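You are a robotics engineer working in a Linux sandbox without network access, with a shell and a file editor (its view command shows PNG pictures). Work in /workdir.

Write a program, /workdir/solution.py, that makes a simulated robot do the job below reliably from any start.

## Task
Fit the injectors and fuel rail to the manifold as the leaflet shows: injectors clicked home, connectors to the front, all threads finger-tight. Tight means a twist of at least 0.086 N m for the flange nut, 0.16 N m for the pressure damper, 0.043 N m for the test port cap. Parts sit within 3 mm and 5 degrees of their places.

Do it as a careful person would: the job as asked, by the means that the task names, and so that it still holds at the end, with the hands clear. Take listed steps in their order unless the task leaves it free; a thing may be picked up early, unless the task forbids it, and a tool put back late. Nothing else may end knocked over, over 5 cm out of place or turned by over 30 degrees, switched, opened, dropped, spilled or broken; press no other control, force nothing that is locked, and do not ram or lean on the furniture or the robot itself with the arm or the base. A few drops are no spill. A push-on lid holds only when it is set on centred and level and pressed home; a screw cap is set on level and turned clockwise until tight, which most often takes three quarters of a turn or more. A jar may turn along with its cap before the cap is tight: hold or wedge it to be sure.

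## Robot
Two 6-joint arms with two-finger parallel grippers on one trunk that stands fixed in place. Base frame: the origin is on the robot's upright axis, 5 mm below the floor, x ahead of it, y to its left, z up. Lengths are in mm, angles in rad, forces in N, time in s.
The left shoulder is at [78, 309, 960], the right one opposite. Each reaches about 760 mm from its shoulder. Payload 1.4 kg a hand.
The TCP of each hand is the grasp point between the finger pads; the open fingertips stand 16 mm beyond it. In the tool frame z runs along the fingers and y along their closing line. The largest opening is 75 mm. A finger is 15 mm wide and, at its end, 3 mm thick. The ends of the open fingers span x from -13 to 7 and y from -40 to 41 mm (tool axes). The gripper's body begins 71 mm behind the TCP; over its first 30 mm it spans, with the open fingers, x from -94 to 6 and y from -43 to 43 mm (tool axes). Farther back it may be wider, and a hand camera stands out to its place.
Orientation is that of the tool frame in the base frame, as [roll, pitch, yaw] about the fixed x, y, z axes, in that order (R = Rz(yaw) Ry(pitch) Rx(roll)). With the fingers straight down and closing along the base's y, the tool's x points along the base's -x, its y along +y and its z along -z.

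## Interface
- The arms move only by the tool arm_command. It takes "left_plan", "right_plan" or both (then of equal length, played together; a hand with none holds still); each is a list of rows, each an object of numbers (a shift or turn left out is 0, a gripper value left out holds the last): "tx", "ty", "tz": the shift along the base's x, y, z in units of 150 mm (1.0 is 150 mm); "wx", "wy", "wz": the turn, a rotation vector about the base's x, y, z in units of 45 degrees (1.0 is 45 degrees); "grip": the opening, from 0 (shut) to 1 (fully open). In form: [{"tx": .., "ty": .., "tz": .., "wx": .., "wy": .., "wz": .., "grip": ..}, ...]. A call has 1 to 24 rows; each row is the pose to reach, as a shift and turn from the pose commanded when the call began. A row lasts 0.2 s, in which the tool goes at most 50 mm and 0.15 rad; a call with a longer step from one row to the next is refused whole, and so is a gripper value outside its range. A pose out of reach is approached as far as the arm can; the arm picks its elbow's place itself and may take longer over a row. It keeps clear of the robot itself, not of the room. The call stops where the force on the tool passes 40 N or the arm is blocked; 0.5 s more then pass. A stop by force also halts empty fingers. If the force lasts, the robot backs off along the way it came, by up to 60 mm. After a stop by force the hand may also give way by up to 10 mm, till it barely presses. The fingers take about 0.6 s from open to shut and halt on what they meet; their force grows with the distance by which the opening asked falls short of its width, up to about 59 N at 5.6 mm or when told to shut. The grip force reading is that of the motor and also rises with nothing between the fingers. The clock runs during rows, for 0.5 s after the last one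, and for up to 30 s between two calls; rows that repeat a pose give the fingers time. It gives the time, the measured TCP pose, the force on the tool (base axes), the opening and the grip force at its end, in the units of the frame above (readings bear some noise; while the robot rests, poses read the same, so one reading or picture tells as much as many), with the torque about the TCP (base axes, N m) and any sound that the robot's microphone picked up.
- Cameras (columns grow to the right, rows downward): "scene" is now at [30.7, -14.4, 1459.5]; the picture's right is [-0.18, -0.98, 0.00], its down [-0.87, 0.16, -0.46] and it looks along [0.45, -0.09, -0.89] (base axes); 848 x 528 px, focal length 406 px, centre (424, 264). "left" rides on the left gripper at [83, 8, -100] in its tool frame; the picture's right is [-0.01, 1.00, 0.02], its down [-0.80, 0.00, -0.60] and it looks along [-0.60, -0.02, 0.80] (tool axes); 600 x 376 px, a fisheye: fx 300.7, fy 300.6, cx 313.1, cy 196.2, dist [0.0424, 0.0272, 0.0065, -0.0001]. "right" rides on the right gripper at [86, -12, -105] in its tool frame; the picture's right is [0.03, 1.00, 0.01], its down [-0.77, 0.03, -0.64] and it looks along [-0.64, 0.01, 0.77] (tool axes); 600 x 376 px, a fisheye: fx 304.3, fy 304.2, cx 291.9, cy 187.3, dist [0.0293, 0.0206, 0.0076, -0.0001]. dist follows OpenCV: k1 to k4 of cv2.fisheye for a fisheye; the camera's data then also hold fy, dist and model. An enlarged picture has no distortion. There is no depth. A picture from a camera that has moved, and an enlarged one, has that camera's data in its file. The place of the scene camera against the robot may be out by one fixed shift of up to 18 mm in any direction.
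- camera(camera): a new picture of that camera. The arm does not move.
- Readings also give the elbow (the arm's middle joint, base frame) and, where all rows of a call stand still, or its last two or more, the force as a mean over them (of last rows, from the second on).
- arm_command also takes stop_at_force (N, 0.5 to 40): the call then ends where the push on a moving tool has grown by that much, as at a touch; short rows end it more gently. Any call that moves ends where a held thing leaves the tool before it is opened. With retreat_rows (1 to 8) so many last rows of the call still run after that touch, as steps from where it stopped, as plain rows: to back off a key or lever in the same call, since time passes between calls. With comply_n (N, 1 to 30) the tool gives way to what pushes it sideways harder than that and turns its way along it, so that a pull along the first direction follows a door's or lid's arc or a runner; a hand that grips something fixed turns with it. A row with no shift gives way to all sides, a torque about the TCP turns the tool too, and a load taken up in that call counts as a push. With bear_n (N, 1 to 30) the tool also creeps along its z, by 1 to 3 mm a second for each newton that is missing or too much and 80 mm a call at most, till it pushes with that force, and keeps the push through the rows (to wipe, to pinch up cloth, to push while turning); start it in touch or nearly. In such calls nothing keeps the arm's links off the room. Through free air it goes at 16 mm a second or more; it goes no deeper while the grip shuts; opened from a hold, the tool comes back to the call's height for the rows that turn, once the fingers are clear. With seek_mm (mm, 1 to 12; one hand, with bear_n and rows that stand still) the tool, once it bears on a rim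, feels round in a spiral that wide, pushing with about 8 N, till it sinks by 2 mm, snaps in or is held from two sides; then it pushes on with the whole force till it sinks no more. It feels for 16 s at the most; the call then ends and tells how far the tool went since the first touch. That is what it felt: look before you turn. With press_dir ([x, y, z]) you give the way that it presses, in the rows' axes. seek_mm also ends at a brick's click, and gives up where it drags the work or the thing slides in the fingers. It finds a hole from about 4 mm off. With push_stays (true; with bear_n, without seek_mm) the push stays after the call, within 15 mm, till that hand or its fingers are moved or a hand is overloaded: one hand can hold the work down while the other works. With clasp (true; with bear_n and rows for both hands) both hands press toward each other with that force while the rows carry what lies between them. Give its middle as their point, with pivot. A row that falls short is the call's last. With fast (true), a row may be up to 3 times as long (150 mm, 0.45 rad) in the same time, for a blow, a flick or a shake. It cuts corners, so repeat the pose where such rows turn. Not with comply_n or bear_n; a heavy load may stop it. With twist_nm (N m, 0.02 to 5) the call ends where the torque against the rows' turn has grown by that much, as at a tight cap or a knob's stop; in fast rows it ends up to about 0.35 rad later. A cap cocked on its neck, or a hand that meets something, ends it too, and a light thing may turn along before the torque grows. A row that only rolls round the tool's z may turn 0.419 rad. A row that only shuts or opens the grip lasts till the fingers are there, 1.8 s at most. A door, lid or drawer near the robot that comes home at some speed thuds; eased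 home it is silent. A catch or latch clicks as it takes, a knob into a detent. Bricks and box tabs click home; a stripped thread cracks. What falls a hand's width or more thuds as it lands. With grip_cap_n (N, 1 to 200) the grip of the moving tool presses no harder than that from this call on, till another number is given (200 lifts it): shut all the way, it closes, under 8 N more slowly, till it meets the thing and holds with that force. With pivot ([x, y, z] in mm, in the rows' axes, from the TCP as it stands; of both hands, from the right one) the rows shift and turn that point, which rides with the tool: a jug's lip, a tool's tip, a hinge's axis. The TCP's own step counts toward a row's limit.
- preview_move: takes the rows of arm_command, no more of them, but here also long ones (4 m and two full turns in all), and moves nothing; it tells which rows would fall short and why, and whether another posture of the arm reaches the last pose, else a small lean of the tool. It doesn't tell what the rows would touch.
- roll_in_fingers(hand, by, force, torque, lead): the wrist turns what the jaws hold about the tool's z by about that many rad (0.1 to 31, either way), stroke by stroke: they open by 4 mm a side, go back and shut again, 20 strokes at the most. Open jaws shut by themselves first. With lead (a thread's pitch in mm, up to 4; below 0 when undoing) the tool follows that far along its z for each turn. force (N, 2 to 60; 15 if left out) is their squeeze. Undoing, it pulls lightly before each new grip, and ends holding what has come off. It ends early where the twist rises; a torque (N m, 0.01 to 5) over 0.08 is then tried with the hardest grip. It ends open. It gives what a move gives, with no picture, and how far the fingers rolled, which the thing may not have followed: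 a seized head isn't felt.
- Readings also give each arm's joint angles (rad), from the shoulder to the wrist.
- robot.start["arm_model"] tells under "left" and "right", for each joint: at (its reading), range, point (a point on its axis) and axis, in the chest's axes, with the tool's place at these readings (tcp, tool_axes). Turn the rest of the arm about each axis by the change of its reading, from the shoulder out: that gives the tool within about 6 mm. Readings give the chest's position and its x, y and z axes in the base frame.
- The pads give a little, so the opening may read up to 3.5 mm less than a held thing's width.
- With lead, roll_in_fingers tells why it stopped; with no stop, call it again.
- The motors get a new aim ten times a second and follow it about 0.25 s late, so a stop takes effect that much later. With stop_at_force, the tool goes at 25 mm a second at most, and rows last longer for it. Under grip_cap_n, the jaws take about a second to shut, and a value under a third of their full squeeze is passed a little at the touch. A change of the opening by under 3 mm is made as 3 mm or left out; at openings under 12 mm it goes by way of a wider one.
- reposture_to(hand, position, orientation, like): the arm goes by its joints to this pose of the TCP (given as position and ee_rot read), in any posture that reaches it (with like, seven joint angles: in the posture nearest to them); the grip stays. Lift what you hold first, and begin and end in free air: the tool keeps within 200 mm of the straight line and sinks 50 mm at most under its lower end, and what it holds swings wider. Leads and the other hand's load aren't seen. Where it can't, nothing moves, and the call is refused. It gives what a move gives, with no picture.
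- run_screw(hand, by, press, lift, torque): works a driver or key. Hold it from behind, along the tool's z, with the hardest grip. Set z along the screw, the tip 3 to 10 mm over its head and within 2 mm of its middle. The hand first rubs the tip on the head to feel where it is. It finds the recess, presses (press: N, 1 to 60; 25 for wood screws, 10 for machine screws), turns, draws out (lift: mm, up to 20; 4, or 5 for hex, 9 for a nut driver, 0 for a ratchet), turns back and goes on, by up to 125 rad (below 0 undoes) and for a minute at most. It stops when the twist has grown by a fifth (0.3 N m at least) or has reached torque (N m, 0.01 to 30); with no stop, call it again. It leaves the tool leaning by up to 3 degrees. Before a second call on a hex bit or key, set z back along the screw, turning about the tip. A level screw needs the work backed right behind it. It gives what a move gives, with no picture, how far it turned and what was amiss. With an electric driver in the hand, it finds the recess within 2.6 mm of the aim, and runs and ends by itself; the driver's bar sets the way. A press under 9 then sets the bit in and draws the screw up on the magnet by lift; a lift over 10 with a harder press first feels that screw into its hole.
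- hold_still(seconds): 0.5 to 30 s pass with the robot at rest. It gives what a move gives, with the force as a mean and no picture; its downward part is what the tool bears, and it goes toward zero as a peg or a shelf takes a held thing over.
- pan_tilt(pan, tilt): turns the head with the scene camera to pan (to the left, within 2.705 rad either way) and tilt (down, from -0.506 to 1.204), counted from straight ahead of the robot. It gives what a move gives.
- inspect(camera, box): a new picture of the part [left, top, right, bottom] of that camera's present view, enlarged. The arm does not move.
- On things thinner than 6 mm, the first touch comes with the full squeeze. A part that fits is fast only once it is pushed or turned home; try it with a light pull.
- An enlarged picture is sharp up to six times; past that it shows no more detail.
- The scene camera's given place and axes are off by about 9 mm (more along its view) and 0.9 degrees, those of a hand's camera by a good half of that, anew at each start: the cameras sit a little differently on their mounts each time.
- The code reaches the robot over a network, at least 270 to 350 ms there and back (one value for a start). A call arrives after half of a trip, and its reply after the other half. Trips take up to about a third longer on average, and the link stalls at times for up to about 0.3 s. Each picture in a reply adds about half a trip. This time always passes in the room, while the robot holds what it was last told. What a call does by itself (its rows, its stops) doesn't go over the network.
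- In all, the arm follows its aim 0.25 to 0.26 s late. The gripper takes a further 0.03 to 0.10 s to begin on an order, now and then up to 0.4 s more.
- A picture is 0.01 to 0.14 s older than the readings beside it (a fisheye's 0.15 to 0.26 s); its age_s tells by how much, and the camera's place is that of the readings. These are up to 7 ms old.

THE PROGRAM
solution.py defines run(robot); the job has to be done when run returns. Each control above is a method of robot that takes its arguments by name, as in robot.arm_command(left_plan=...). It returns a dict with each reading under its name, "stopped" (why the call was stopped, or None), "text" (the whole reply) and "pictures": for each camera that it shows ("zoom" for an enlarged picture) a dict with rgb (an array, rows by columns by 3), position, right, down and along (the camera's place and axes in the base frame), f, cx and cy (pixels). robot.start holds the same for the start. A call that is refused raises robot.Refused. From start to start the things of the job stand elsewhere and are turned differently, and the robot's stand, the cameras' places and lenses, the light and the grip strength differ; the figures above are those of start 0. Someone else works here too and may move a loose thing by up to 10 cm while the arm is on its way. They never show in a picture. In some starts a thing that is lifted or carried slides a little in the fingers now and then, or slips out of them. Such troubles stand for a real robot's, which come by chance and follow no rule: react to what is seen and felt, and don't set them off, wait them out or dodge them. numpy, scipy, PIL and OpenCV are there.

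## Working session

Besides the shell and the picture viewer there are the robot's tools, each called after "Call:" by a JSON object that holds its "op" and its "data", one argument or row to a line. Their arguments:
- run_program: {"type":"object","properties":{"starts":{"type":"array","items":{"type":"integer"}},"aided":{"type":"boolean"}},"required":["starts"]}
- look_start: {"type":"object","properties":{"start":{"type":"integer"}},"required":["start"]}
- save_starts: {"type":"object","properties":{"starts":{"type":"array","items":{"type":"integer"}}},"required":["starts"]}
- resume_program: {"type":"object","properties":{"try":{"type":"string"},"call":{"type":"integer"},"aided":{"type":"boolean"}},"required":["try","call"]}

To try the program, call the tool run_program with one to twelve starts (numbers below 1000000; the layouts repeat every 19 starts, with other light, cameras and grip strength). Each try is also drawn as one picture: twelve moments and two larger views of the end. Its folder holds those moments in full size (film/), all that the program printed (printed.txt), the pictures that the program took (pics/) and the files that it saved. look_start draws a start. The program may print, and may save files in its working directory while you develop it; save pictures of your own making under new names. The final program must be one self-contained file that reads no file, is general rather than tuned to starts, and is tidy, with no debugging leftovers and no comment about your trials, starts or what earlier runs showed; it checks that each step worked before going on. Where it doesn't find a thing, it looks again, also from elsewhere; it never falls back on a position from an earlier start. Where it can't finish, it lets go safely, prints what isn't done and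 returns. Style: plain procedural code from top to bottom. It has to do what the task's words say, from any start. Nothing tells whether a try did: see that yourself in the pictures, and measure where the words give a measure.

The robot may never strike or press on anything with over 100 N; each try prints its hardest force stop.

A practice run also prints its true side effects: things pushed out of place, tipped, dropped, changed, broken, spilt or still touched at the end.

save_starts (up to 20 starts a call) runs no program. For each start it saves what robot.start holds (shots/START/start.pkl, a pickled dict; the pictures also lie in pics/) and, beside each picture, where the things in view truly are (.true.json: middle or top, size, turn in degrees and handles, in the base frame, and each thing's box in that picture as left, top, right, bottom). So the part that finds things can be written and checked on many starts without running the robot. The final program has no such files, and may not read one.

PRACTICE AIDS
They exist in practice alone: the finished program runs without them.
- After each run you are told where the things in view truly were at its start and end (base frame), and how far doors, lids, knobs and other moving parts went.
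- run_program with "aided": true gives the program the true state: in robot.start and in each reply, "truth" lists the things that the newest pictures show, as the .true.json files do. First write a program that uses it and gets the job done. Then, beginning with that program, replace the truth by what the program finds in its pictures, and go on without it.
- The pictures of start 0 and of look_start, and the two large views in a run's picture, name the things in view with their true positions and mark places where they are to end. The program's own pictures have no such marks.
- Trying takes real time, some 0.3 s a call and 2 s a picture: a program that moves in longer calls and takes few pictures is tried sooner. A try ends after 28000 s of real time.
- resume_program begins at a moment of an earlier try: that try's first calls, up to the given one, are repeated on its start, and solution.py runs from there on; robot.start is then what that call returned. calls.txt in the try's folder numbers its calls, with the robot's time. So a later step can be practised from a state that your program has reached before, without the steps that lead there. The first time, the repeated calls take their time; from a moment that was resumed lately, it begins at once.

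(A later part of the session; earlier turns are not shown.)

Call:
{"op": "run_program", "data": {
  "starts": [111,113,114,133,124,143,126,120,121,122,123,125],
  "aided": true
}}

```text
start 111: the program ran to its end; ended at 1467 s after 798 calls; force stops 1, the hardest at 47 N; side effects: none; picture: runs/052_start111/film.png
truly, at the start (base frame, mm): injector seal middle [415.0, 316.0, 753.0], turned -52.0 degrees; injector seal middle [656.0, 145.0, 753.0], turned 106.0 degrees; injector seal middle [628.0, 310.0, 753.0], turned 20.0 degrees; injector seal middle [389.0, -374.0, 753.0], turned 1.0 degrees; fuel rail middle [399.0, 13.0, 776.0], turned -90.0 degrees; rail spacer middle [613.0, -396.0, 760.0], turned -62.0 degrees; rail spacer middle [329.0, 9.0, 760.0], turned 176.0 degrees; orange injector middle [431.0, 261.0, 789.0], turned -160.0 degrees; orange injector middle [479.0, 262.0, 789.0], turned -172.0 degrees; orange injector middle [522.0, 261.0, 789.0], turned -154.0 degrees; orange injector middle [570.0, 262.0, 789.0], turned -168.0 degrees; flange nut middle [326.0, -323.0, 752.0], turned 59.0 degrees; pressure damper middle [429.0, -289.0, 766.0], turned 28.0 degrees; test port cap middle [542.0, -258.0, 755.0], turned -27.0 degrees
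truly, at the end (base frame, mm): injector seal middle [485.0, 140.0, 801.0], turned -93.0 degrees; injector seal middle [486.0, -124.0, 801.0], turned 90.0 degrees; injector seal middle [486.0, -36.0, 801.0], turned -20.0 degrees; injector seal middle [485.0, 52.0, 801.0], turned 82.0 degrees; fuel rail middle [312.0, 238.0, 771.0], turned 89.0 degrees; rail spacer middle [523.0, -79.0, 864.0], turned -32.0 degrees; rail spacer middle [522.0, 97.0, 864.0], turned -153.0 degrees; orange injector middle [476.0, 140.0, 824.0], turned -88.0 degrees; orange injector middle [477.0, -36.0, 824.0], turned -90.0 degrees; orange injector middle [477.0, 52.0, 824.0], turned -90.0 degrees; orange injector middle [478.0, -124.0, 824.0], turned -89.0 degrees; flange nut middle [326.0, -323.0, 752.0], turned 59.0 degrees; flange nut middle [615.0, 180.0, 752.0], turned -11.0 degrees; pressure damper middle [429.0, -289.0, 766.0], turned 28.0 degrees; test port cap middle [542.0, -258.0, 755.0], turned -27.0 degrees
[798] RESULT home 10 real 1584 cpu 239 robot 1466.1 troubles 8

start 113: the program ran to its end; ended at 1225 s after 675 calls; force stops 1, the hardest at 56 N; side effects: none; picture: runs/052_start113/film.png
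truly, at the start (base frame, mm): injector seal middle [390.0, -327.0, 736.0], turned 155.0 degrees; injector seal middle [389.0, 183.0, 736.0], turned -23.0 degrees; injector seal middle [716.0, -499.0, 736.0], turned 113.0 degrees; injector seal middle [498.0, 179.0, 736.0], turned 81.0 degrees; fuel rail middle [441.0, -137.0, 759.0], turned -89.0 degrees; rail spacer middle [379.0, -185.0, 743.0], turned -95.0 degrees; rail spacer middle [430.0, -444.0, 743.0], turned -68.0 degrees; orange injector middle [426.0, 104.0, 742.0], turned -179.0 degrees; orange injector middle [518.0, 112.0, 772.0], turned -171.0 degrees; orange injector middle [562.0, 112.0, 772.0], turned -153.0 degrees; orange injector middle [610.0, 114.0, 772.0], turned -167.0 degrees; flange nut middle [484.0, 243.0, 736.0], turned 23.0 degrees; flange nut middle [697.0, 261.0, 736.0], turned -33.0 degrees; pressure damper middle [681.0, -170.0, 749.0], turned -99.0 degrees; test port cap middle [478.0, -400.0, 738.0], turned -95.0 degrees
truly, at the end (base frame, mm): injector seal middle [526.0, -9.0, 784.0], turned 145.0 degrees; injector seal middle [527.0, -97.0, 784.0], turned -63.0 degrees; injector seal middle [530.0, -273.0, 784.0], turned 143.0 degrees; injector seal middle [528.0, -185.0, 784.0], turned 50.0 degrees; fuel rail middle [564.0, -264.0, 801.0], turned -68.0 degrees; rail spacer middle [567.0, -228.0, 847.0], turned -115.0 degrees; rail spacer middle [565.0, -52.0, 847.0], turned -19.0 degrees; orange injector middle [522.0, -273.0, 807.0], turned -90.0 degrees; orange injector middle [519.0, -97.0, 807.0], turned -89.0 degrees; orange injector middle [517.0, -9.0, 807.0], turned -89.0 degrees; orange injector middle [520.0, -185.0, 808.0], turned -90.0 degrees; flange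 nut middle [484.0, 243.0, 736.0], turned 23.0 degrees; flange nut middle [697.0, 261.0, 736.0], turned -33.0 degrees; pressure damper middle [542.0, -582.0, 749.0], turned -133.0 degrees; test port cap middle [478.0, -400.0, 738.0], turned -95.0 degrees
[675] RESULT home 10 real 1349 cpu 211 robot 1224.6 troubles 8

start 114: the program ran to its end; ended at 2612 s after 1457 calls; force stops 0; side effects: none; picture: runs/052_start114/film.png
truly, at the start (base frame, mm): injector seal middle [549.0, -347.0, 751.0], turned -7.0 degrees; injector seal middle [390.0, -427.0, 751.0], turned 133.0 degrees; injector seal middle [348.0, 160.0, 751.0], turned -17.0 degrees; injector seal middle [418.0, 372.0, 751.0], turned -152.0 degrees; fuel rail middle [432.0, -40.0, 774.0], turned -86.0 degrees; rail spacer middle [597.0, -385.0, 758.0], turned 137.0 degrees; orange injector middle [449.0, 209.0, 787.0], turned -156.0 degrees; orange injector middle [497.0, 212.0, 787.0], turned -168.0 degrees; orange injector middle [540.0, 214.0, 787.0], turned -150.0 degrees; orange injector middle [588.0, 218.0, 787.0], turned -164.0 degrees; flange nut middle [486.0, 303.0, 751.0], turned -73.0 degrees; flange nut middle [560.0, -289.0, 751.0], turned 144.0 degrees; pressure damper middle [678.0, -424.0, 764.0], turned -84.0 degrees; test port cap middle [569.0, 342.0, 753.0], turned 171.0 degrees
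truly, at the end (base frame, mm): injector seal middle [516.0, 4.0, 799.0], turned 32.0 degrees; injector seal middle [522.0, -84.0, 799.0], turned -177.0 degrees; injector seal middle [510.0, 92.0, 799.0], turned 33.0 degrees; injector seal middle [527.0, -172.0, 799.0], turned -154.0 degrees; fuel rail middle [500.0, -57.0, 868.0], turned 94.0 degrees; rail spacer middle [551.0, 50.0, 862.0], turned -89.0 degrees; rail spacer middle [563.0, -126.0, 862.0], turned 167.0 degrees; orange injector middle [507.0, 3.0, 822.0], turned -87.0 degrees; orange injector middle [513.0, -84.0, 822.0], turned -86.0 degrees; orange injector middle [502.0, 91.0, 822.0], turned -86.0 degrees; orange injector middle [519.0, -173.0, 822.0], turned -84.0 degrees; flange nut middle [551.0, 50.0, 885.0], turned 2.0 degrees; flange nut middle [562.0, -125.0, 885.0], turned -132.0 degrees; pressure damper middle [678.0, -424.0, 764.0], turned -84.0 degrees; test port cap middle [416.0, 70.0, 753.0], turned 140.0 degrees
[1457] RESULT home 13 real 2465 cpu 284 robot 2611.3 troubles 10

start 133: the program ran to its end; ended at 2744 s after 1488 calls; force stops 0; side effects: none; picture: runs/052_start133/film.png
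truly, at the start (base frame, mm): injector seal middle [549.0, -347.0, 751.0], turned -7.0 degrees; injector seal middle [390.0, -427.0, 751.0], turned 133.0 degrees; injector seal middle [348.0, 160.0, 751.0], turned -17.0 degrees; injector seal middle [418.0, 372.0, 751.0], turned -152.0 degrees; fuel rail middle [432.0, -40.0, 774.0], turned -86.0 degrees; rail spacer middle [597.0, -385.0, 758.0], turned 137.0 degrees; orange injector middle [449.0, 209.0, 787.0], turned -156.0 degrees; orange injector middle [497.0, 212.0, 787.0], turned -168.0 degrees; orange injector middle [540.0, 214.0, 787.0], turned -150.0 degrees; orange injector middle [588.0, 218.0, 787.0], turned -164.0 degrees; flange nut middle [486.0, 303.0, 751.0], turned -73.0 degrees; flange nut middle [560.0, -289.0, 751.0], turned 144.0 degrees; pressure damper middle [678.0, -424.0, 764.0], turned -84.0 degrees; test port cap middle [569.0, 342.0, 753.0], turned 171.0 degrees
truly, at the end (base frame, mm): injector seal middle [516.0, 4.0, 799.0], turned 32.0 degrees; injector seal middle [522.0, -84.0, 799.0], turned -176.0 degrees; injector seal middle [510.0, 92.0, 799.0], turned 33.0 degrees; injector seal middle [527.0, -172.0, 799.0], turned -153.0 degrees; fuel rail middle [537.0, -24.0, 869.0], turned -86.0 degrees; rail spacer middle [563.0, -126.0, 862.0], turned 167.0 degrees; orange injector middle [502.0, 91.0, 822.0], turned -87.0 degrees; orange injector middle [513.0, -85.0, 822.0], turned -86.0 degrees; orange injector middle [507.0, 3.0, 822.0], turned -86.0 degrees; orange injector middle [519.0, -172.0, 822.0], turned -86.0 degrees; flange nut middle [551.0, 50.0, 885.0], turned 131.0 degrees; flange nut middle [562.0, -125.0, 885.0], turned -122.0 degrees; pressure damper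 middle [527.0, -176.0, 902.0], turned -44.0 degrees; test port cap middle [510.0, 89.0, 891.0], turned -158.0 degrees
[1488] RESULT home 15 real 2666 cpu 314 robot 2743.7 troubles 9

start 124: the program ran to its end; ended at 2261 s after 1211 calls; force stops 0; side effects: none; picture: runs/052_start124/film.png
truly, at the start (base frame, mm): injector seal middle [348.0, 184.0, 746.0], turned 176.0 degrees; injector seal middle [536.0, -239.0, 746.0], turned -123.0 degrees; injector seal middle [641.0, -339.0, 746.0], turned -37.0 degrees; injector seal middle [357.0, 289.0, 746.0], turned -33.0 degrees; fuel rail middle [419.0, -32.0, 768.0], turned -86.0 degrees; rail spacer middle [474.0, -375.0, 752.0], turned -155.0 degrees; orange injector middle [435.0, 217.0, 782.0], turned -156.0 degrees; orange injector middle [482.0, 221.0, 782.0], turned -168.0 degrees; orange injector middle [526.0, 223.0, 782.0], turned -150.0 degrees; orange injector middle [573.0, 227.0, 782.0], turned -164.0 degrees; flange nut middle [632.0, 188.0, 745.0], turned 139.0 degrees; flange nut middle [419.0, -341.0, 745.0], turned -18.0 degrees; pressure damper middle [470.0, -290.0, 759.0], turned 1.0 degrees; test port cap middle [349.0, 382.0, 748.0], turned -111.0 degrees
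truly, at the end (base frame, mm): injector seal middle [496.0, 100.0, 794.0], turned -114.0 degrees; injector seal middle [509.0, -75.0, 794.0], turned 26.0 degrees; injector seal middle [515.0, -163.0, 794.0], turned -7.0 degrees; injector seal middle [502.0, 12.0, 794.0], turned 27.0 degrees; fuel rail middle [524.0, -15.0, 863.0], turned -86.0 degrees; rail spacer middle [549.0, -117.0, 856.0], turned -124.0 degrees; orange injector middle [500.0, -76.0, 817.0], turned -85.0 degrees; orange injector middle [494.0, 12.0, 817.0], turned -86.0 degrees; orange injector middle [488.0, 100.0, 817.0], turned -86.0 degrees; orange injector middle [507.0, -163.0, 817.0], turned -86.0 degrees; flange nut middle [537.0, 59.0, 880.0], turned -170.0 degrees; flange nut middle [550.0, -116.0, 880.0], turned 119.0 degrees; pressure damper middle [515.0, -167.0, 897.0], turned 51.0 degrees; test port cap middle [496.0, 98.0, 886.0], turned -11.0 degrees
[1211] RESULT home 15 real 2332 cpu 273 robot 2260.7 troubles 4

start 143: the program ran to its end; ended at 644 s after 341 calls; force stops 7, the hardest at 55 N; side effects: none; picture: runs/052_start143/film.png
truly, at the start (base frame, mm): injector seal middle [348.0, 184.0, 746.0], turned 176.0 degrees; injector seal middle [536.0, -239.0, 746.0], turned -123.0 degrees; injector seal middle [641.0, -339.0, 746.0], turned -37.0 degrees; injector seal middle [357.0, 289.0, 746.0], turned -33.0 degrees; fuel rail middle [419.0, -32.0, 768.0], turned -86.0 degrees; rail spacer middle [474.0, -375.0, 752.0], turned -155.0 degrees; orange injector middle [435.0, 217.0, 782.0], turned -156.0 degrees; orange injector middle [482.0, 221.0, 782.0], turned -168.0 degrees; orange injector middle [526.0, 223.0, 782.0],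 turned -150.0 degrees; orange injector middle [573.0, 227.0, 782.0], turned -164.0 degrees; flange nut middle [632.0, 188.0, 745.0], turned 139.0 degrees; flange nut middle [419.0, -341.0, 745.0], turned -18.0 degrees; pressure damper middle [470.0, -290.0, 759.0], turned 1.0 degrees; test port cap middle [349.0, 382.0, 748.0], turned -111.0 degrees
truly, at the end (base frame, mm): injector seal middle [496.0, 101.0, 794.0], turned 166.0 degrees; injector seal middle [509.0, -75.0, 794.0], turned 77.0 degrees; injector seal middle [515.0, -163.0, 794.0], turned -97.0 degrees; injector seal middle [503.0, 13.0, 795.0], turned 17.0 degrees; fuel rail middle [419.0, -32.0, 768.0], turned -86.0 degrees; rail spacer middle [474.0, -375.0, 752.0], turned -155.0 degrees; orange injector middle [435.0, 217.0, 782.0], turned -156.0 degrees; orange injector middle [482.0, 221.0, 782.0], turned -168.0 degrees; orange injector middle [526.0, 223.0, 782.0], turned -150.0 degrees; orange injector middle [573.0, 227.0, 782.0], turned -164.0 degrees; flange nut middle [632.0, 188.0, 745.0], turned 139.0 degrees; flange nut middle [419.0, -341.0, 745.0], turned -18.0 degrees; pressure damper middle [470.0, -290.0, 759.0], turned 1.0 degrees; test port cap middle [349.0, 382.0, 748.0], turned -111.0 degrees
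[341] RESULT home 4 real 698 cpu 111 robot 643.0 troubles 8

start 126: the program ran to its end; ended at 2236 s after 1164 calls; force stops 0; side effects: none; picture: runs/052_start126/film.png
truly, at the start (base frame, mm): injector seal middle [483.0, 380.0, 741.0], turned 178.0 degrees; injector seal middle [415.0, 367.0, 741.0], turned -6.0 degrees; injector seal middle [650.0, 465.0, 741.0], turned 132.0 degrees; injector seal middle [402.0, -267.0, 741.0], turned -73.0 degrees; fuel rail middle [429.0, 67.0, 763.0], turned -88.0 degrees; rail spacer middle [449.0, -183.0, 747.0], turned -21.0 degrees; rail spacer middle [557.0, -279.0, 747.0], turned 9.0 degrees; orange injector middle [453.0, 315.0, 777.0], turned -158.0 degrees; orange injector middle [500.0, 317.0, 777.0], turned -170.0 degrees; orange injector middle [544.0, 318.0, 777.0], turned -152.0 degrees; orange injector middle [592.0, 321.0, 777.0], turned -166.0 degrees; flange nut middle [503.0, 482.0, 740.0], turned -72.0 degrees; flange nut middle [510.0, -300.0, 740.0], turned 160.0 degrees; pressure damper middle [650.0, -54.0, 754.0], turned -97.0 degrees
truly, at the end (base frame, mm): injector seal middle [510.0, 196.0, 789.0], turned -111.0 degrees; injector seal middle [514.0, 108.0, 789.0], turned -44.0 degrees; injector seal middle [521.0, -68.0, 789.0], turned 82.0 degrees; injector seal middle [517.0, 21.0, 789.0], turned -93.0 degrees; fuel rail middle [534.0, 80.0, 858.0], turned -88.0 degrees; rail spacer middle [550.0, 153.0, 851.0], turned 2.0 degrees; orange injector middle [502.0, 196.0, 812.0], turned -86.0 degrees; orange injector middle [509.0, 20.0, 812.0], turned -86.0 degrees; orange injector middle [505.0, 108.0, 812.0], turned -88.0 degrees; orange injector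 middle [512.0, -68.0, 812.0], turned -88.0 degrees; flange nut middle [550.0, 154.0, 875.0], turned -40.0 degrees; flange nut middle [557.0, -22.0, 875.0], turned -60.0 degrees; pressure damper middle [521.0, -72.0, 892.0], turned -45.0 degrees; test port cap middle [510.0, 194.0, 881.0], turned 97.0 degrees
[1164] RESULT home 15 real 2240 cpu 264 robot 2235.6 troubles 11

start 120: the program ran to its end; ended at 2124 s after 1135 calls; force stops 0; side effects: none; picture: runs/052_start120/film.png
truly, at the start (base frame, mm): injector seal middle [301.0, -426.0, 744.0], turned -5.0 degrees; injector seal middle [328.0, -563.0, 744.0], turned -116.0 degrees; injector seal middle [376.0, -508.0, 744.0], turned -22.0 degrees; injector seal middle [439.0, 296.0, 744.0], turned 175.0 degrees; fuel rail middle [378.0, -165.0, 766.0], turned -94.0 degrees; rail spacer middle [504.0, -391.0, 750.0], turned 67.0 degrees; rail spacer middle [638.0, 38.0, 750.0], turned -120.0 degrees; orange injector middle [426.0, 80.0, 780.0], turned -164.0 degrees; orange injector middle [474.0, 77.0, 780.0], turned -176.0 degrees; orange injector middle [517.0, 74.0, 780.0], turned -158.0 degrees; orange injector middle [565.0, 72.0, 780.0], turned -172.0 degrees; flange nut middle [308.0, -181.0, 743.0], turned 100.0 degrees; flange nut middle [700.0, -540.0, 743.0], turned -102.0 degrees; pressure damper middle [600.0, -272.0, 756.0], turned -59.0 degrees; test port cap middle [642.0, -258.0, 746.0], turned 147.0 degrees
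truly, at the end (base frame, mm): injector seal middle [461.0, -220.0, 792.0], turned 154.0 degrees; injector seal middle [472.0, -44.0, 792.0], turned -45.0 degrees; injector seal middle [467.0, -132.0, 792.0], turned 37.0 degrees; injector seal middle [455.0, -308.0, 792.0], turned 14.0 degrees; fuel rail middle [484.0, -162.0, 861.0], turned -94.0 degrees; rail spacer middle [507.0, -91.0, 854.0], turned 107.0 degrees; rail spacer middle [497.0, -266.0, 854.0], turned -120.0 degrees; orange injector middle [463.0, -44.0, 815.0], turned -92.0 degrees; orange injector middle [453.0, -219.0, 815.0], turned -93.0 degrees; orange injector middle [458.0, -131.0, 815.0], turned -94.0 degrees; orange injector middle [447.0, -307.0, 815.0], turned -92.0 degrees; flange nut middle [507.0, -90.0, 878.0], turned -119.0 degrees; flange nut middle [496.0, -266.0, 878.0], turned 11.0 degrees; pressure damper middle [455.0, -312.0, 895.0], turned 46.0 degrees; test port cap middle [472.0, -46.0, 884.0], turned -151.0 degrees
[1135] RESULT home 15 real 2045 cpu 192 robot 2123.6 troubles 5

start 121: the program ran to its end; ended at 2057 s after 1102 calls; force stops 0; side effects: none; picture: runs/052_start121/film.png
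truly, at the start (base frame, mm): injector seal middle [328.0, 380.0, 748.0], turned 106.0 degrees; injector seal middle [626.0, -213.0, 748.0], turned 153.0 degrees; injector seal middle [301.0, -44.0, 748.0], turned -58.0 degrees; injector seal middle [302.0, 285.0, 748.0], turned 14.0 degrees; fuel rail middle [360.0, -16.0, 771.0], turned -92.0 degrees; rail spacer middle [390.0, -446.0, 755.0], turned -64.0 degrees; rail spacer middle [465.0, -428.0, 755.0], turned 104.0 degrees; orange injector middle [402.0, 230.0, 784.0], turned -162.0 degrees; orange injector middle [450.0, 229.0, 784.0], turned -174.0 degrees; orange injector middle [493.0, 226.0, 784.0], turned -156.0 degrees; orange injector middle [541.0, 225.0, 784.0], turned -170.0 degrees; flange nut middle [408.0, 379.0, 747.0], turned -108.0 degrees; flange nut middle [721.0, 115.0, 747.0], turned 28.0 degrees; pressure damper middle [431.0, -234.0, 761.0], turned 65.0 degrees; test port cap middle [486.0, -363.0, 750.0], turned 38.0 degrees; leaflet middle [788.0, -143.0, 875.0], turned -98.0 degrees
truly, at the end (base frame, mm): injector seal middle [450.0, 107.0, 796.0], turned -84.0 degrees; injector seal middle [442.0, -157.0, 796.0], turned 162.0 degrees; injector seal middle [447.0, 19.0, 796.0], turned 71.0 degrees; injector seal middle [445.0, -69.0, 796.0], turned -146.0 degrees; fuel rail middle [466.0, -10.0, 866.0], turned -92.0 degrees; orange injector middle [439.0, 20.0, 819.0], turned -92.0 degrees; orange injector middle [442.0, 108.0, 819.0], turned -92.0 degrees; orange injector middle [436.0, -68.0, 819.0], turned -92.0 degrees; orange injector middle [433.0, -156.0, 819.0], turned -92.0 degrees; flange nut middle [487.0, 62.0, 882.0], turned -116.0 degrees; flange nut middle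 [481.0, -114.0, 882.0], turned 92.0 degrees; pressure damper middle [441.0, -160.0, 899.0], turned -172.0 degrees; test port cap middle [450.0, 105.0, 888.0], turned -130.0 degrees
[1102] RESULT home 15 real 2020 cpu 232 robot 2056.8 troubles 5

start 122: the program ran to its end; ended at 893 s after 441 calls; force stops 0; side effects: none; picture: runs/052_start122/film.png
truly, at the start (base frame, mm): injector seal middle [405.0, -382.0, 747.0], turned -121.0 degrees; injector seal middle [433.0, 222.0, 747.0], turned 111.0 degrees; injector seal middle [348.0, 357.0, 747.0], turned 163.0 degrees; injector seal middle [382.0, 296.0, 747.0], turned -119.0 degrees; fuel rail middle [405.0, -87.0, 769.0], turned -87.0 degrees; rail spacer middle [781.0, -357.0, 753.0], turned 79.0 degrees; rail spacer middle [462.0, -362.0, 753.0], turned -106.0 degrees; orange injector middle [389.0, 143.0, 751.0], turned 7.0 degrees; orange injector middle [472.0, 165.0, 783.0], turned -169.0 degrees; orange injector middle [515.0, 167.0, 783.0], turned -151.0 degrees; orange injector middle [563.0, 170.0, 783.0], turned -165.0 degrees; flange nut middle [348.0, 170.0, 746.0], turned -129.0 degrees; flange nut middle [664.0, -119.0, 746.0], turned -1.0 degrees; pressure damper middle [694.0, -275.0, 760.0], turned -163.0 degrees
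truly, at the end (base frame, mm): injector seal middle [489.0, -44.0, 795.0], turned 17.0 degrees; injector seal middle [484.0, 44.0, 795.0], turned 131.0 degrees; injector seal middle [499.0, -219.0, 795.0], turned -98.0 degrees; injector seal middle [494.0, -132.0, 795.0], turned 131.0 degrees; fuel rail middle [405.0, -87.0, 769.0], turned -87.0 degrees; rail spacer middle [781.0, -357.0, 753.0], turned 79.0 degrees; rail spacer middle [462.0, -362.0, 753.0], turned -106.0 degrees; orange injector middle [389.0, 143.0, 751.0], turned 7.0 degrees; orange injector middle [475.0, 44.0, 818.0], turned -87.0 degrees; orange injector middle [710.0, -143.0, 751.0], turned -144.0 degrees; orange injector middle [481.0, -44.0, 818.0], turned -87.0 degrees; flange nut middle [348.0, 170.0, 746.0], turned -129.0 degrees; flange nut middle [569.0, -325.0, 746.0], turned 40.0 degrees; pressure damper middle [694.0, -275.0, 760.0], turned -163.0 degrees; test port cap middle [569.0, -364.0, 749.0], turned -22.0 degrees
[441] RESULT home 6 real 1147 cpu 225 robot 862.0 troubles 9

start 123: the program ran to its end; ended at 2434 s after 1218 calls; force stops 0; side effects: none; picture: runs/052_start123/film.png
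truly, at the start (base frame, mm): injector seal middle [328.0, -454.0, 741.0], turned 167.0 degrees; injector seal middle [422.0, 298.0, 741.0], turned 20.0 degrees; injector seal middle [334.0, 119.0, 741.0], turned -90.0 degrees; injector seal middle [674.0, 178.0, 741.0], turned -118.0 degrees; fuel rail middle [345.0, -88.0, 764.0], turned -97.0 degrees; rail spacer middle [535.0, -497.0, 748.0], turned -102.0 degrees; rail spacer middle [488.0, -320.0, 748.0], turned -149.0 degrees; orange injector middle [389.0, 156.0, 777.0], turned 83.0 degrees; orange injector middle [455.0, 149.0, 777.0], turned -179.0 degrees; orange injector middle [498.0, 143.0, 777.0], turned -161.0 degrees; orange injector middle [545.0, 138.0, 777.0], turned -175.0 degrees; flange nut middle [331.0, 252.0, 741.0], turned 118.0 degrees; flange nut middle [458.0, -431.0, 741.0], turned -61.0 degrees; pressure damper middle [330.0, -313.0, 754.0], turned -28.0 degrees; test port cap middle [517.0, -387.0, 743.0], turned -124.0 degrees
truly, at the end (base frame, mm): injector seal middle [435.0, -59.0, 790.0], turned -108.0 degrees; injector seal middle [446.0, 28.0, 790.0], turned 39.0 degrees; injector seal middle [425.0, -147.0, 789.0], turned -128.0 degrees; injector seal middle [415.0, -234.0, 790.0], turned -158.0 degrees; fuel rail middle [451.0, -91.0, 859.0], turned -97.0 degrees; rail spacer middle [479.0, -21.0, 852.0], turned -83.0 degrees; rail spacer middle [458.0, -196.0, 852.0], turned -83.0 degrees; orange injector middle [417.0, -146.0, 813.0], turned -97.0 degrees; orange injector middle [427.0, -59.0, 813.0], turned -96.0 degrees; orange injector middle [437.0, 29.0, 813.0], turned -97.0 degrees; orange injector middle [406.0, -234.0, 813.0], turned -97.0 degrees;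 flange nut middle [457.0, -195.0, 876.0], turned 106.0 degrees; flange nut middle [478.0, -20.0, 876.0], turned 70.0 degrees; pressure damper middle [414.0, -239.0, 892.0], turned 103.0 degrees; test port cap middle [445.0, 25.0, 881.0], turned -14.0 degrees
[1218] RESULT home 15 real 2451 cpu 387 robot 2433.0 troubles 6

start 125: the program ran to its end; ended at 2338 s after 1082 calls; force stops 0; side effects: none; picture: runs/052_start125/film.png
truly, at the start (base frame, mm): injector seal middle [554.0, -57.0, 750.0], turned -62.0 degrees; injector seal middle [436.0, 606.0, 750.0], turned -124.0 degrees; injector seal middle [382.0, 523.0, 750.0], turned -86.0 degrees; injector seal middle [527.0, 250.0, 750.0], turned 75.0 degrees; fuel rail middle [288.0, 184.0, 772.0], turned -95.0 degrees; rail spacer middle [532.0, 203.0, 756.0], turned -87.0 degrees; rail spacer middle [527.0, 33.0, 756.0], turned -177.0 degrees; orange injector middle [345.0, 427.0, 786.0], turned -165.0 degrees; orange injector middle [392.0, 423.0, 786.0], turned -177.0 degrees; orange injector middle [436.0, 418.0, 786.0], turned -159.0 degrees; orange injector middle [483.0, 414.0, 786.0], turned -173.0 degrees; flange nut middle [254.0, 493.0, 749.0], turned 25.0 degrees; flange nut middle [304.0, -196.0, 749.0], turned -41.0 degrees; pressure damper middle [532.0, -17.0, 762.0], turned 75.0 degrees; test port cap middle [262.0, -94.0, 752.0], turned 137.0 degrees; carb cleaner can middle [727.0, -415.0, 852.0], turned -114.0 degrees
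truly, at the end (base frame, mm): injector seal middle [361.0, 39.0, 798.0], turned 68.0 degrees; injector seal middle [386.0, 302.0, 798.0], turned -165.0 degrees; injector seal middle [378.0, 214.0, 798.0], turned 124.0 degrees; injector seal middle [370.0, 126.0, 798.0], turned 112.0 degrees; fuel rail middle [394.0, 184.0, 867.0], turned -95.0 degrees; rail spacer middle [419.0, 254.0, 860.0], turned -87.0 degrees; orange injector middle [369.0, 215.0, 821.0], turned -97.0 degrees; orange injector middle [378.0, 303.0, 821.0], turned -95.0 degrees; orange injector middle [361.0, 127.0, 821.0], turned -95.0 degrees; orange injector middle [353.0, 40.0, 821.0], turned -98.0 degrees; flange nut middle [420.0, 254.0, 884.0], turned 0.0 degrees; flange nut middle [403.0, 79.0, 884.0], turned 61.0 degrees; pressure damper middle [360.0, 35.0, 901.0], turned 12.0 degrees; test port cap middle [386.0, 300.0, 890.0], turned -95.0 degrees
[1082] RESULT home 15 real 2335 cpu 295 robot 2337.3 troubles 7
```

```bash
cd /workdir && cat tr.sh lg.sh && ./tr.sh 052 | cut -c1-200
```

```text
#!/bin/bash
# tr.sh RUNPREFIX : troubles of each start
for d in runs/$1*; do n=${d##*start}; echo "== $n (layout $((n % 19))) $(grep RESULT $d/log.txt | cut -d' ' -f3-)"; grep -E "TROUBLE|FAILED|Giving" $d/log.txt | sed -E "s/TROUBLE //; s/'//g; s/:[0-9]+//g; s/\[(fit_part|fetch_early), /[/" | uniq -f1 -c | sed -E 's/^ +1 //; s/^ +//' | cut -c1-150; done
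#!/bin/bash
# lg.sh run from to [grep -v pattern]
awk -v a=$2 -v b=$3 '{ if (match($0,/\[[0-9]+\]/)) n=substr($0,RSTART+1,RLENGTH-2)+0; if (n>=a && n<=b) print }' runs/$1/log.txt | grep -v "stops so far" | grep -Ev "${4:-zzzz}" | sed -E 's/ +/ /g; s/\[ /[/g; s/ \]/]/g; s/ tq \[[^]]*\]//; s/; the commanded pose is now the measured one//; s/([0-9]\.[0-9])[0-9]+([] ])/\1\2/g' | cut -c1-190
== 111 (layout 16) home 10 real 1584 cpu 239 robot 1466.1 troubles 8
[196] the seal did not stay where it was put [let_go, look_over, lose]
[197] the arm was stopped on its way [look_for, face, travel, park, swing_to, swing_to]
[468] the rail is not between the fingers [bring, set_down, line_up, check_grip, lose]
[508] the rail is no longer where it was [bring, look_again, lose]
4 [582] no rail is to be found [fit_part]
Giving up: a step went wrong too often
== 113 (layout 18) home 10 real 1349 cpu 211 robot 1224.6 troubles 8
[246] the damper is not between the fingers [bring, set_down, lift, check_grip, lose]
[379] the injector is not between the fingers [bring, set_down, lift, check_grip, lose]
2 [611] the rail is not between the fingers [bring, set_down, line_up, check_grip, lose]
4 [673] there is no grip for the rail [bring, plan_next]
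Giving up: a step went wrong too often
== 114 (layout 0) home 13 real 2465 cpu 284 robot 2611.3 troubles 10
[190] the seal does not sit right [fit_part]
2 [611] the rail is not between the fingers [bring, set_down, line_up, check_grip, lose]
[1079] the cap does not go into its place [bring, set_down]
[1109] the cap is not between the fingers [bring, set_down, lift, check_grip, lose]
2 [1211] the cap does not go into its place [bring, set_down]
[1305] the cap is not between the fingers [put_aside, set_down, lower, bear, check_grip, lose]
2 [1366] the cap does not go into its place [bring, set_down]
Giving up: a step went wrong too often
== 120 (layout 6) home 15 real 2045 cpu 192 robot 2123.6 troubles 5
2 [508] the rail is not between the fingers [bring, set_down, line_up, check_grip, lose]
[556] the hand was stopped short of the rail [bring, take_hold]
[794] the nut does not go into its place [bring, set_down]
[1045] the damper is not between the fingers [bring, set_down, line_up, check_grip, lose]
== 121 (layout 7) home 15 real 2020 cpu 232 robot 2056.8 troubles 5
2 [391] the rail is not between the fingers [bring, set_down, line_up, check_grip, lose]
[645] the hand was stopped short of the nut [bring, take_hold]
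[827] the cap is no longer where it was [bring, look_again, lose]
[952] the damper is not between the fingers [bring, set_down, line_up, check_grip, lose]
== 122 (layout 8) home 6 real 1147 cpu 225 robot 862.0 troubles 9
[278] the injector is not between the fingers [bring, nudge, line_up, lift, check_grip, lose]
[397] the arm was stopped on its way [bring, set_down, travel, swing_to, swing_to]
[397] the injector is not between the fingers [check_grip, lose]
6 [440] there is no grip for the injector [bring, plan_next]
Giving up: a step went wrong too often
== 123 (layout 9) home 15 real 2451 cpu 387 robot 2433.0 troubles 6
[109] the seal is no longer where it was [bring, look_again, lose]
2 [422] the rail is not between the fingers [bring, set_down, line_up, check_grip, lose]
[543] no rail is to be found [fit_part]
[981] the damper is not between the fingers [bring, set_down, line_up, check_grip, lose]
[1078] no damper is to be found [fit_part]
== 124 (layout 10) home 15 real 2332 cpu 273 robot 2260.7 troubles 4
2 [551] the rail is not between the fingers [bring, set_down, line_up, check_grip, lose]
[1055] the damper is not between the fingers [bring, set_down, line_up, check_grip, lose]
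[1163] the damper is not to be seen on its thread [tighten]
== 125 (layout 11) home 15 real 2335 cpu 295 robot 2337.3 troubles 7
[214] the seal does not sit right [fit_part]
2 [467] the rail is not between the fingers [bring, set_down, line_up, check_grip, lose]
2 [561] the rail is not where it was left [bring, let_go, find_again, lose]
[889] the cap is no longer where it was [bring, look_again, lose]
[978] the damper is not between the fingers [bring, set_down, line_up, check_grip, lose]
== 126 (layout 12) home 15 real 2240 cpu 264 robot 2235.6 troubles 11
[249] no free way for the arm [bring, set_down, travel, swing_to, swing_to, route]
2 [488] the rail is not between the fingers [bring, set_down, line_up, check_grip, lose]
[584] the nut is no longer where it was [bring, look_again, lose]
[753] the nut did not stay where it was put [let_go, look_over, lose]
[996] the damper is not between the fingers [bring, set_down, line_up, check_grip, lose]
5 [1090] the damper is not to be seen on its thread [tighten]
== 133 (layout 0) home 15 real 2666 cpu 314 robot 2743.7 troubles 9
[216] the seal does not sit right [fit_part]
2 [635] the rail is not between the fingers [bring, set_down, line_up, check_grip, lose]
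[779] the rail could not be lined up [bring, set_down, line_up]
[891] the nut does not go into its place [bring, set_down]
[891] there is nowhere to put the nut [put_aside]
[895] the nut had to be laid down [free_hands, lay_down, lose]
[921] the hand was stopped short of the nut [bring, take_hold]
[1367] the damper is not between the fingers [bring, set_down, line_up, check_grip, lose]
== 143 (layout 10) home 4 real 698 cpu 111 robot 643.0 troubles 8
[171] the seal could not be lined up [bring, set_down, line_up]
[260] the seal does not sit right [fit_part]
4 [303] the hand was stopped short of the spacer [bring, take_hold]
[330] there is no grip for the spacer [bring, plan_next]
[339] the hand was stopped short of the spacer [bring, take_hold]
Giving up: a step went wrong too often
```

```bash
cd /workdir && wc -l src/*
```

```text
   103 src/10_head.py
   137 src/20_shapes.py
   220 src/30_fit.py
   205 src/40_arm.py
   202 src/50_move.py
   163 src/60_see.py
   276 src/65_find.py
   250 src/70_plan.py
   310 src/80_handle.py
   164 src/85_fit.py
    33 src/90_run.py
  2063 total
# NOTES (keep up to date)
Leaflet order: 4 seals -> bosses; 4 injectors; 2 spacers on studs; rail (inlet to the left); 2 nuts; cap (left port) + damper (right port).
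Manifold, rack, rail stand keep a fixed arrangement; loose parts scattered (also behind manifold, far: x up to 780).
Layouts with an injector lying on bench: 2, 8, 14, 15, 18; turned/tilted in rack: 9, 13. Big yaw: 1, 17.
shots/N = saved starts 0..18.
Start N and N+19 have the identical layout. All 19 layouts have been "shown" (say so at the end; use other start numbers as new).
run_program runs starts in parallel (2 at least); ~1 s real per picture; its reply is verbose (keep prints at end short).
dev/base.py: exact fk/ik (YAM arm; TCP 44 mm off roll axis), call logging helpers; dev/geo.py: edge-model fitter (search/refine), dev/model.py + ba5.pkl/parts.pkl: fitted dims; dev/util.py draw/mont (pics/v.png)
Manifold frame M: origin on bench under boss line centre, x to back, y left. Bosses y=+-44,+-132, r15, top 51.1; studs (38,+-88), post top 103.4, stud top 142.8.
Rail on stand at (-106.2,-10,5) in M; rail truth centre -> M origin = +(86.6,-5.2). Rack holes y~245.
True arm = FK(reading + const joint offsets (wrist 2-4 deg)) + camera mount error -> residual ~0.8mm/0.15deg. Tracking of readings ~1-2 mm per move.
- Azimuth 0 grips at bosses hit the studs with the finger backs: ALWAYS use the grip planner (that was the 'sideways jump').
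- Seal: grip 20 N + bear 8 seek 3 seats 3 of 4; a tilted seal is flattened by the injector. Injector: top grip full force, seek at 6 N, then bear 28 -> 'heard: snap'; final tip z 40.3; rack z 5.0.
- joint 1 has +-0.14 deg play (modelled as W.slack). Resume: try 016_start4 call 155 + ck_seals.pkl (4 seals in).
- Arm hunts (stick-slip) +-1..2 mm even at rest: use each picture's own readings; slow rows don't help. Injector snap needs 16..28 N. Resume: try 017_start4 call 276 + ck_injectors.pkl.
0:020_start0:65 1:021_start1:47 2:021_start2:61 3:021_start3:63 4:021_start4:59 5:021_start5:64 6:021_start6:63 7:021_start7:63 8:021_start8:60 9:021_start9:62 10:022_start10:63 11:022_start11:63 12:022_start12:59 13:022_start13:63 14:022_start14:63 15:022_start15:64 16:022_start16:60 17:022_start17:60 18:022_start18:62 
```

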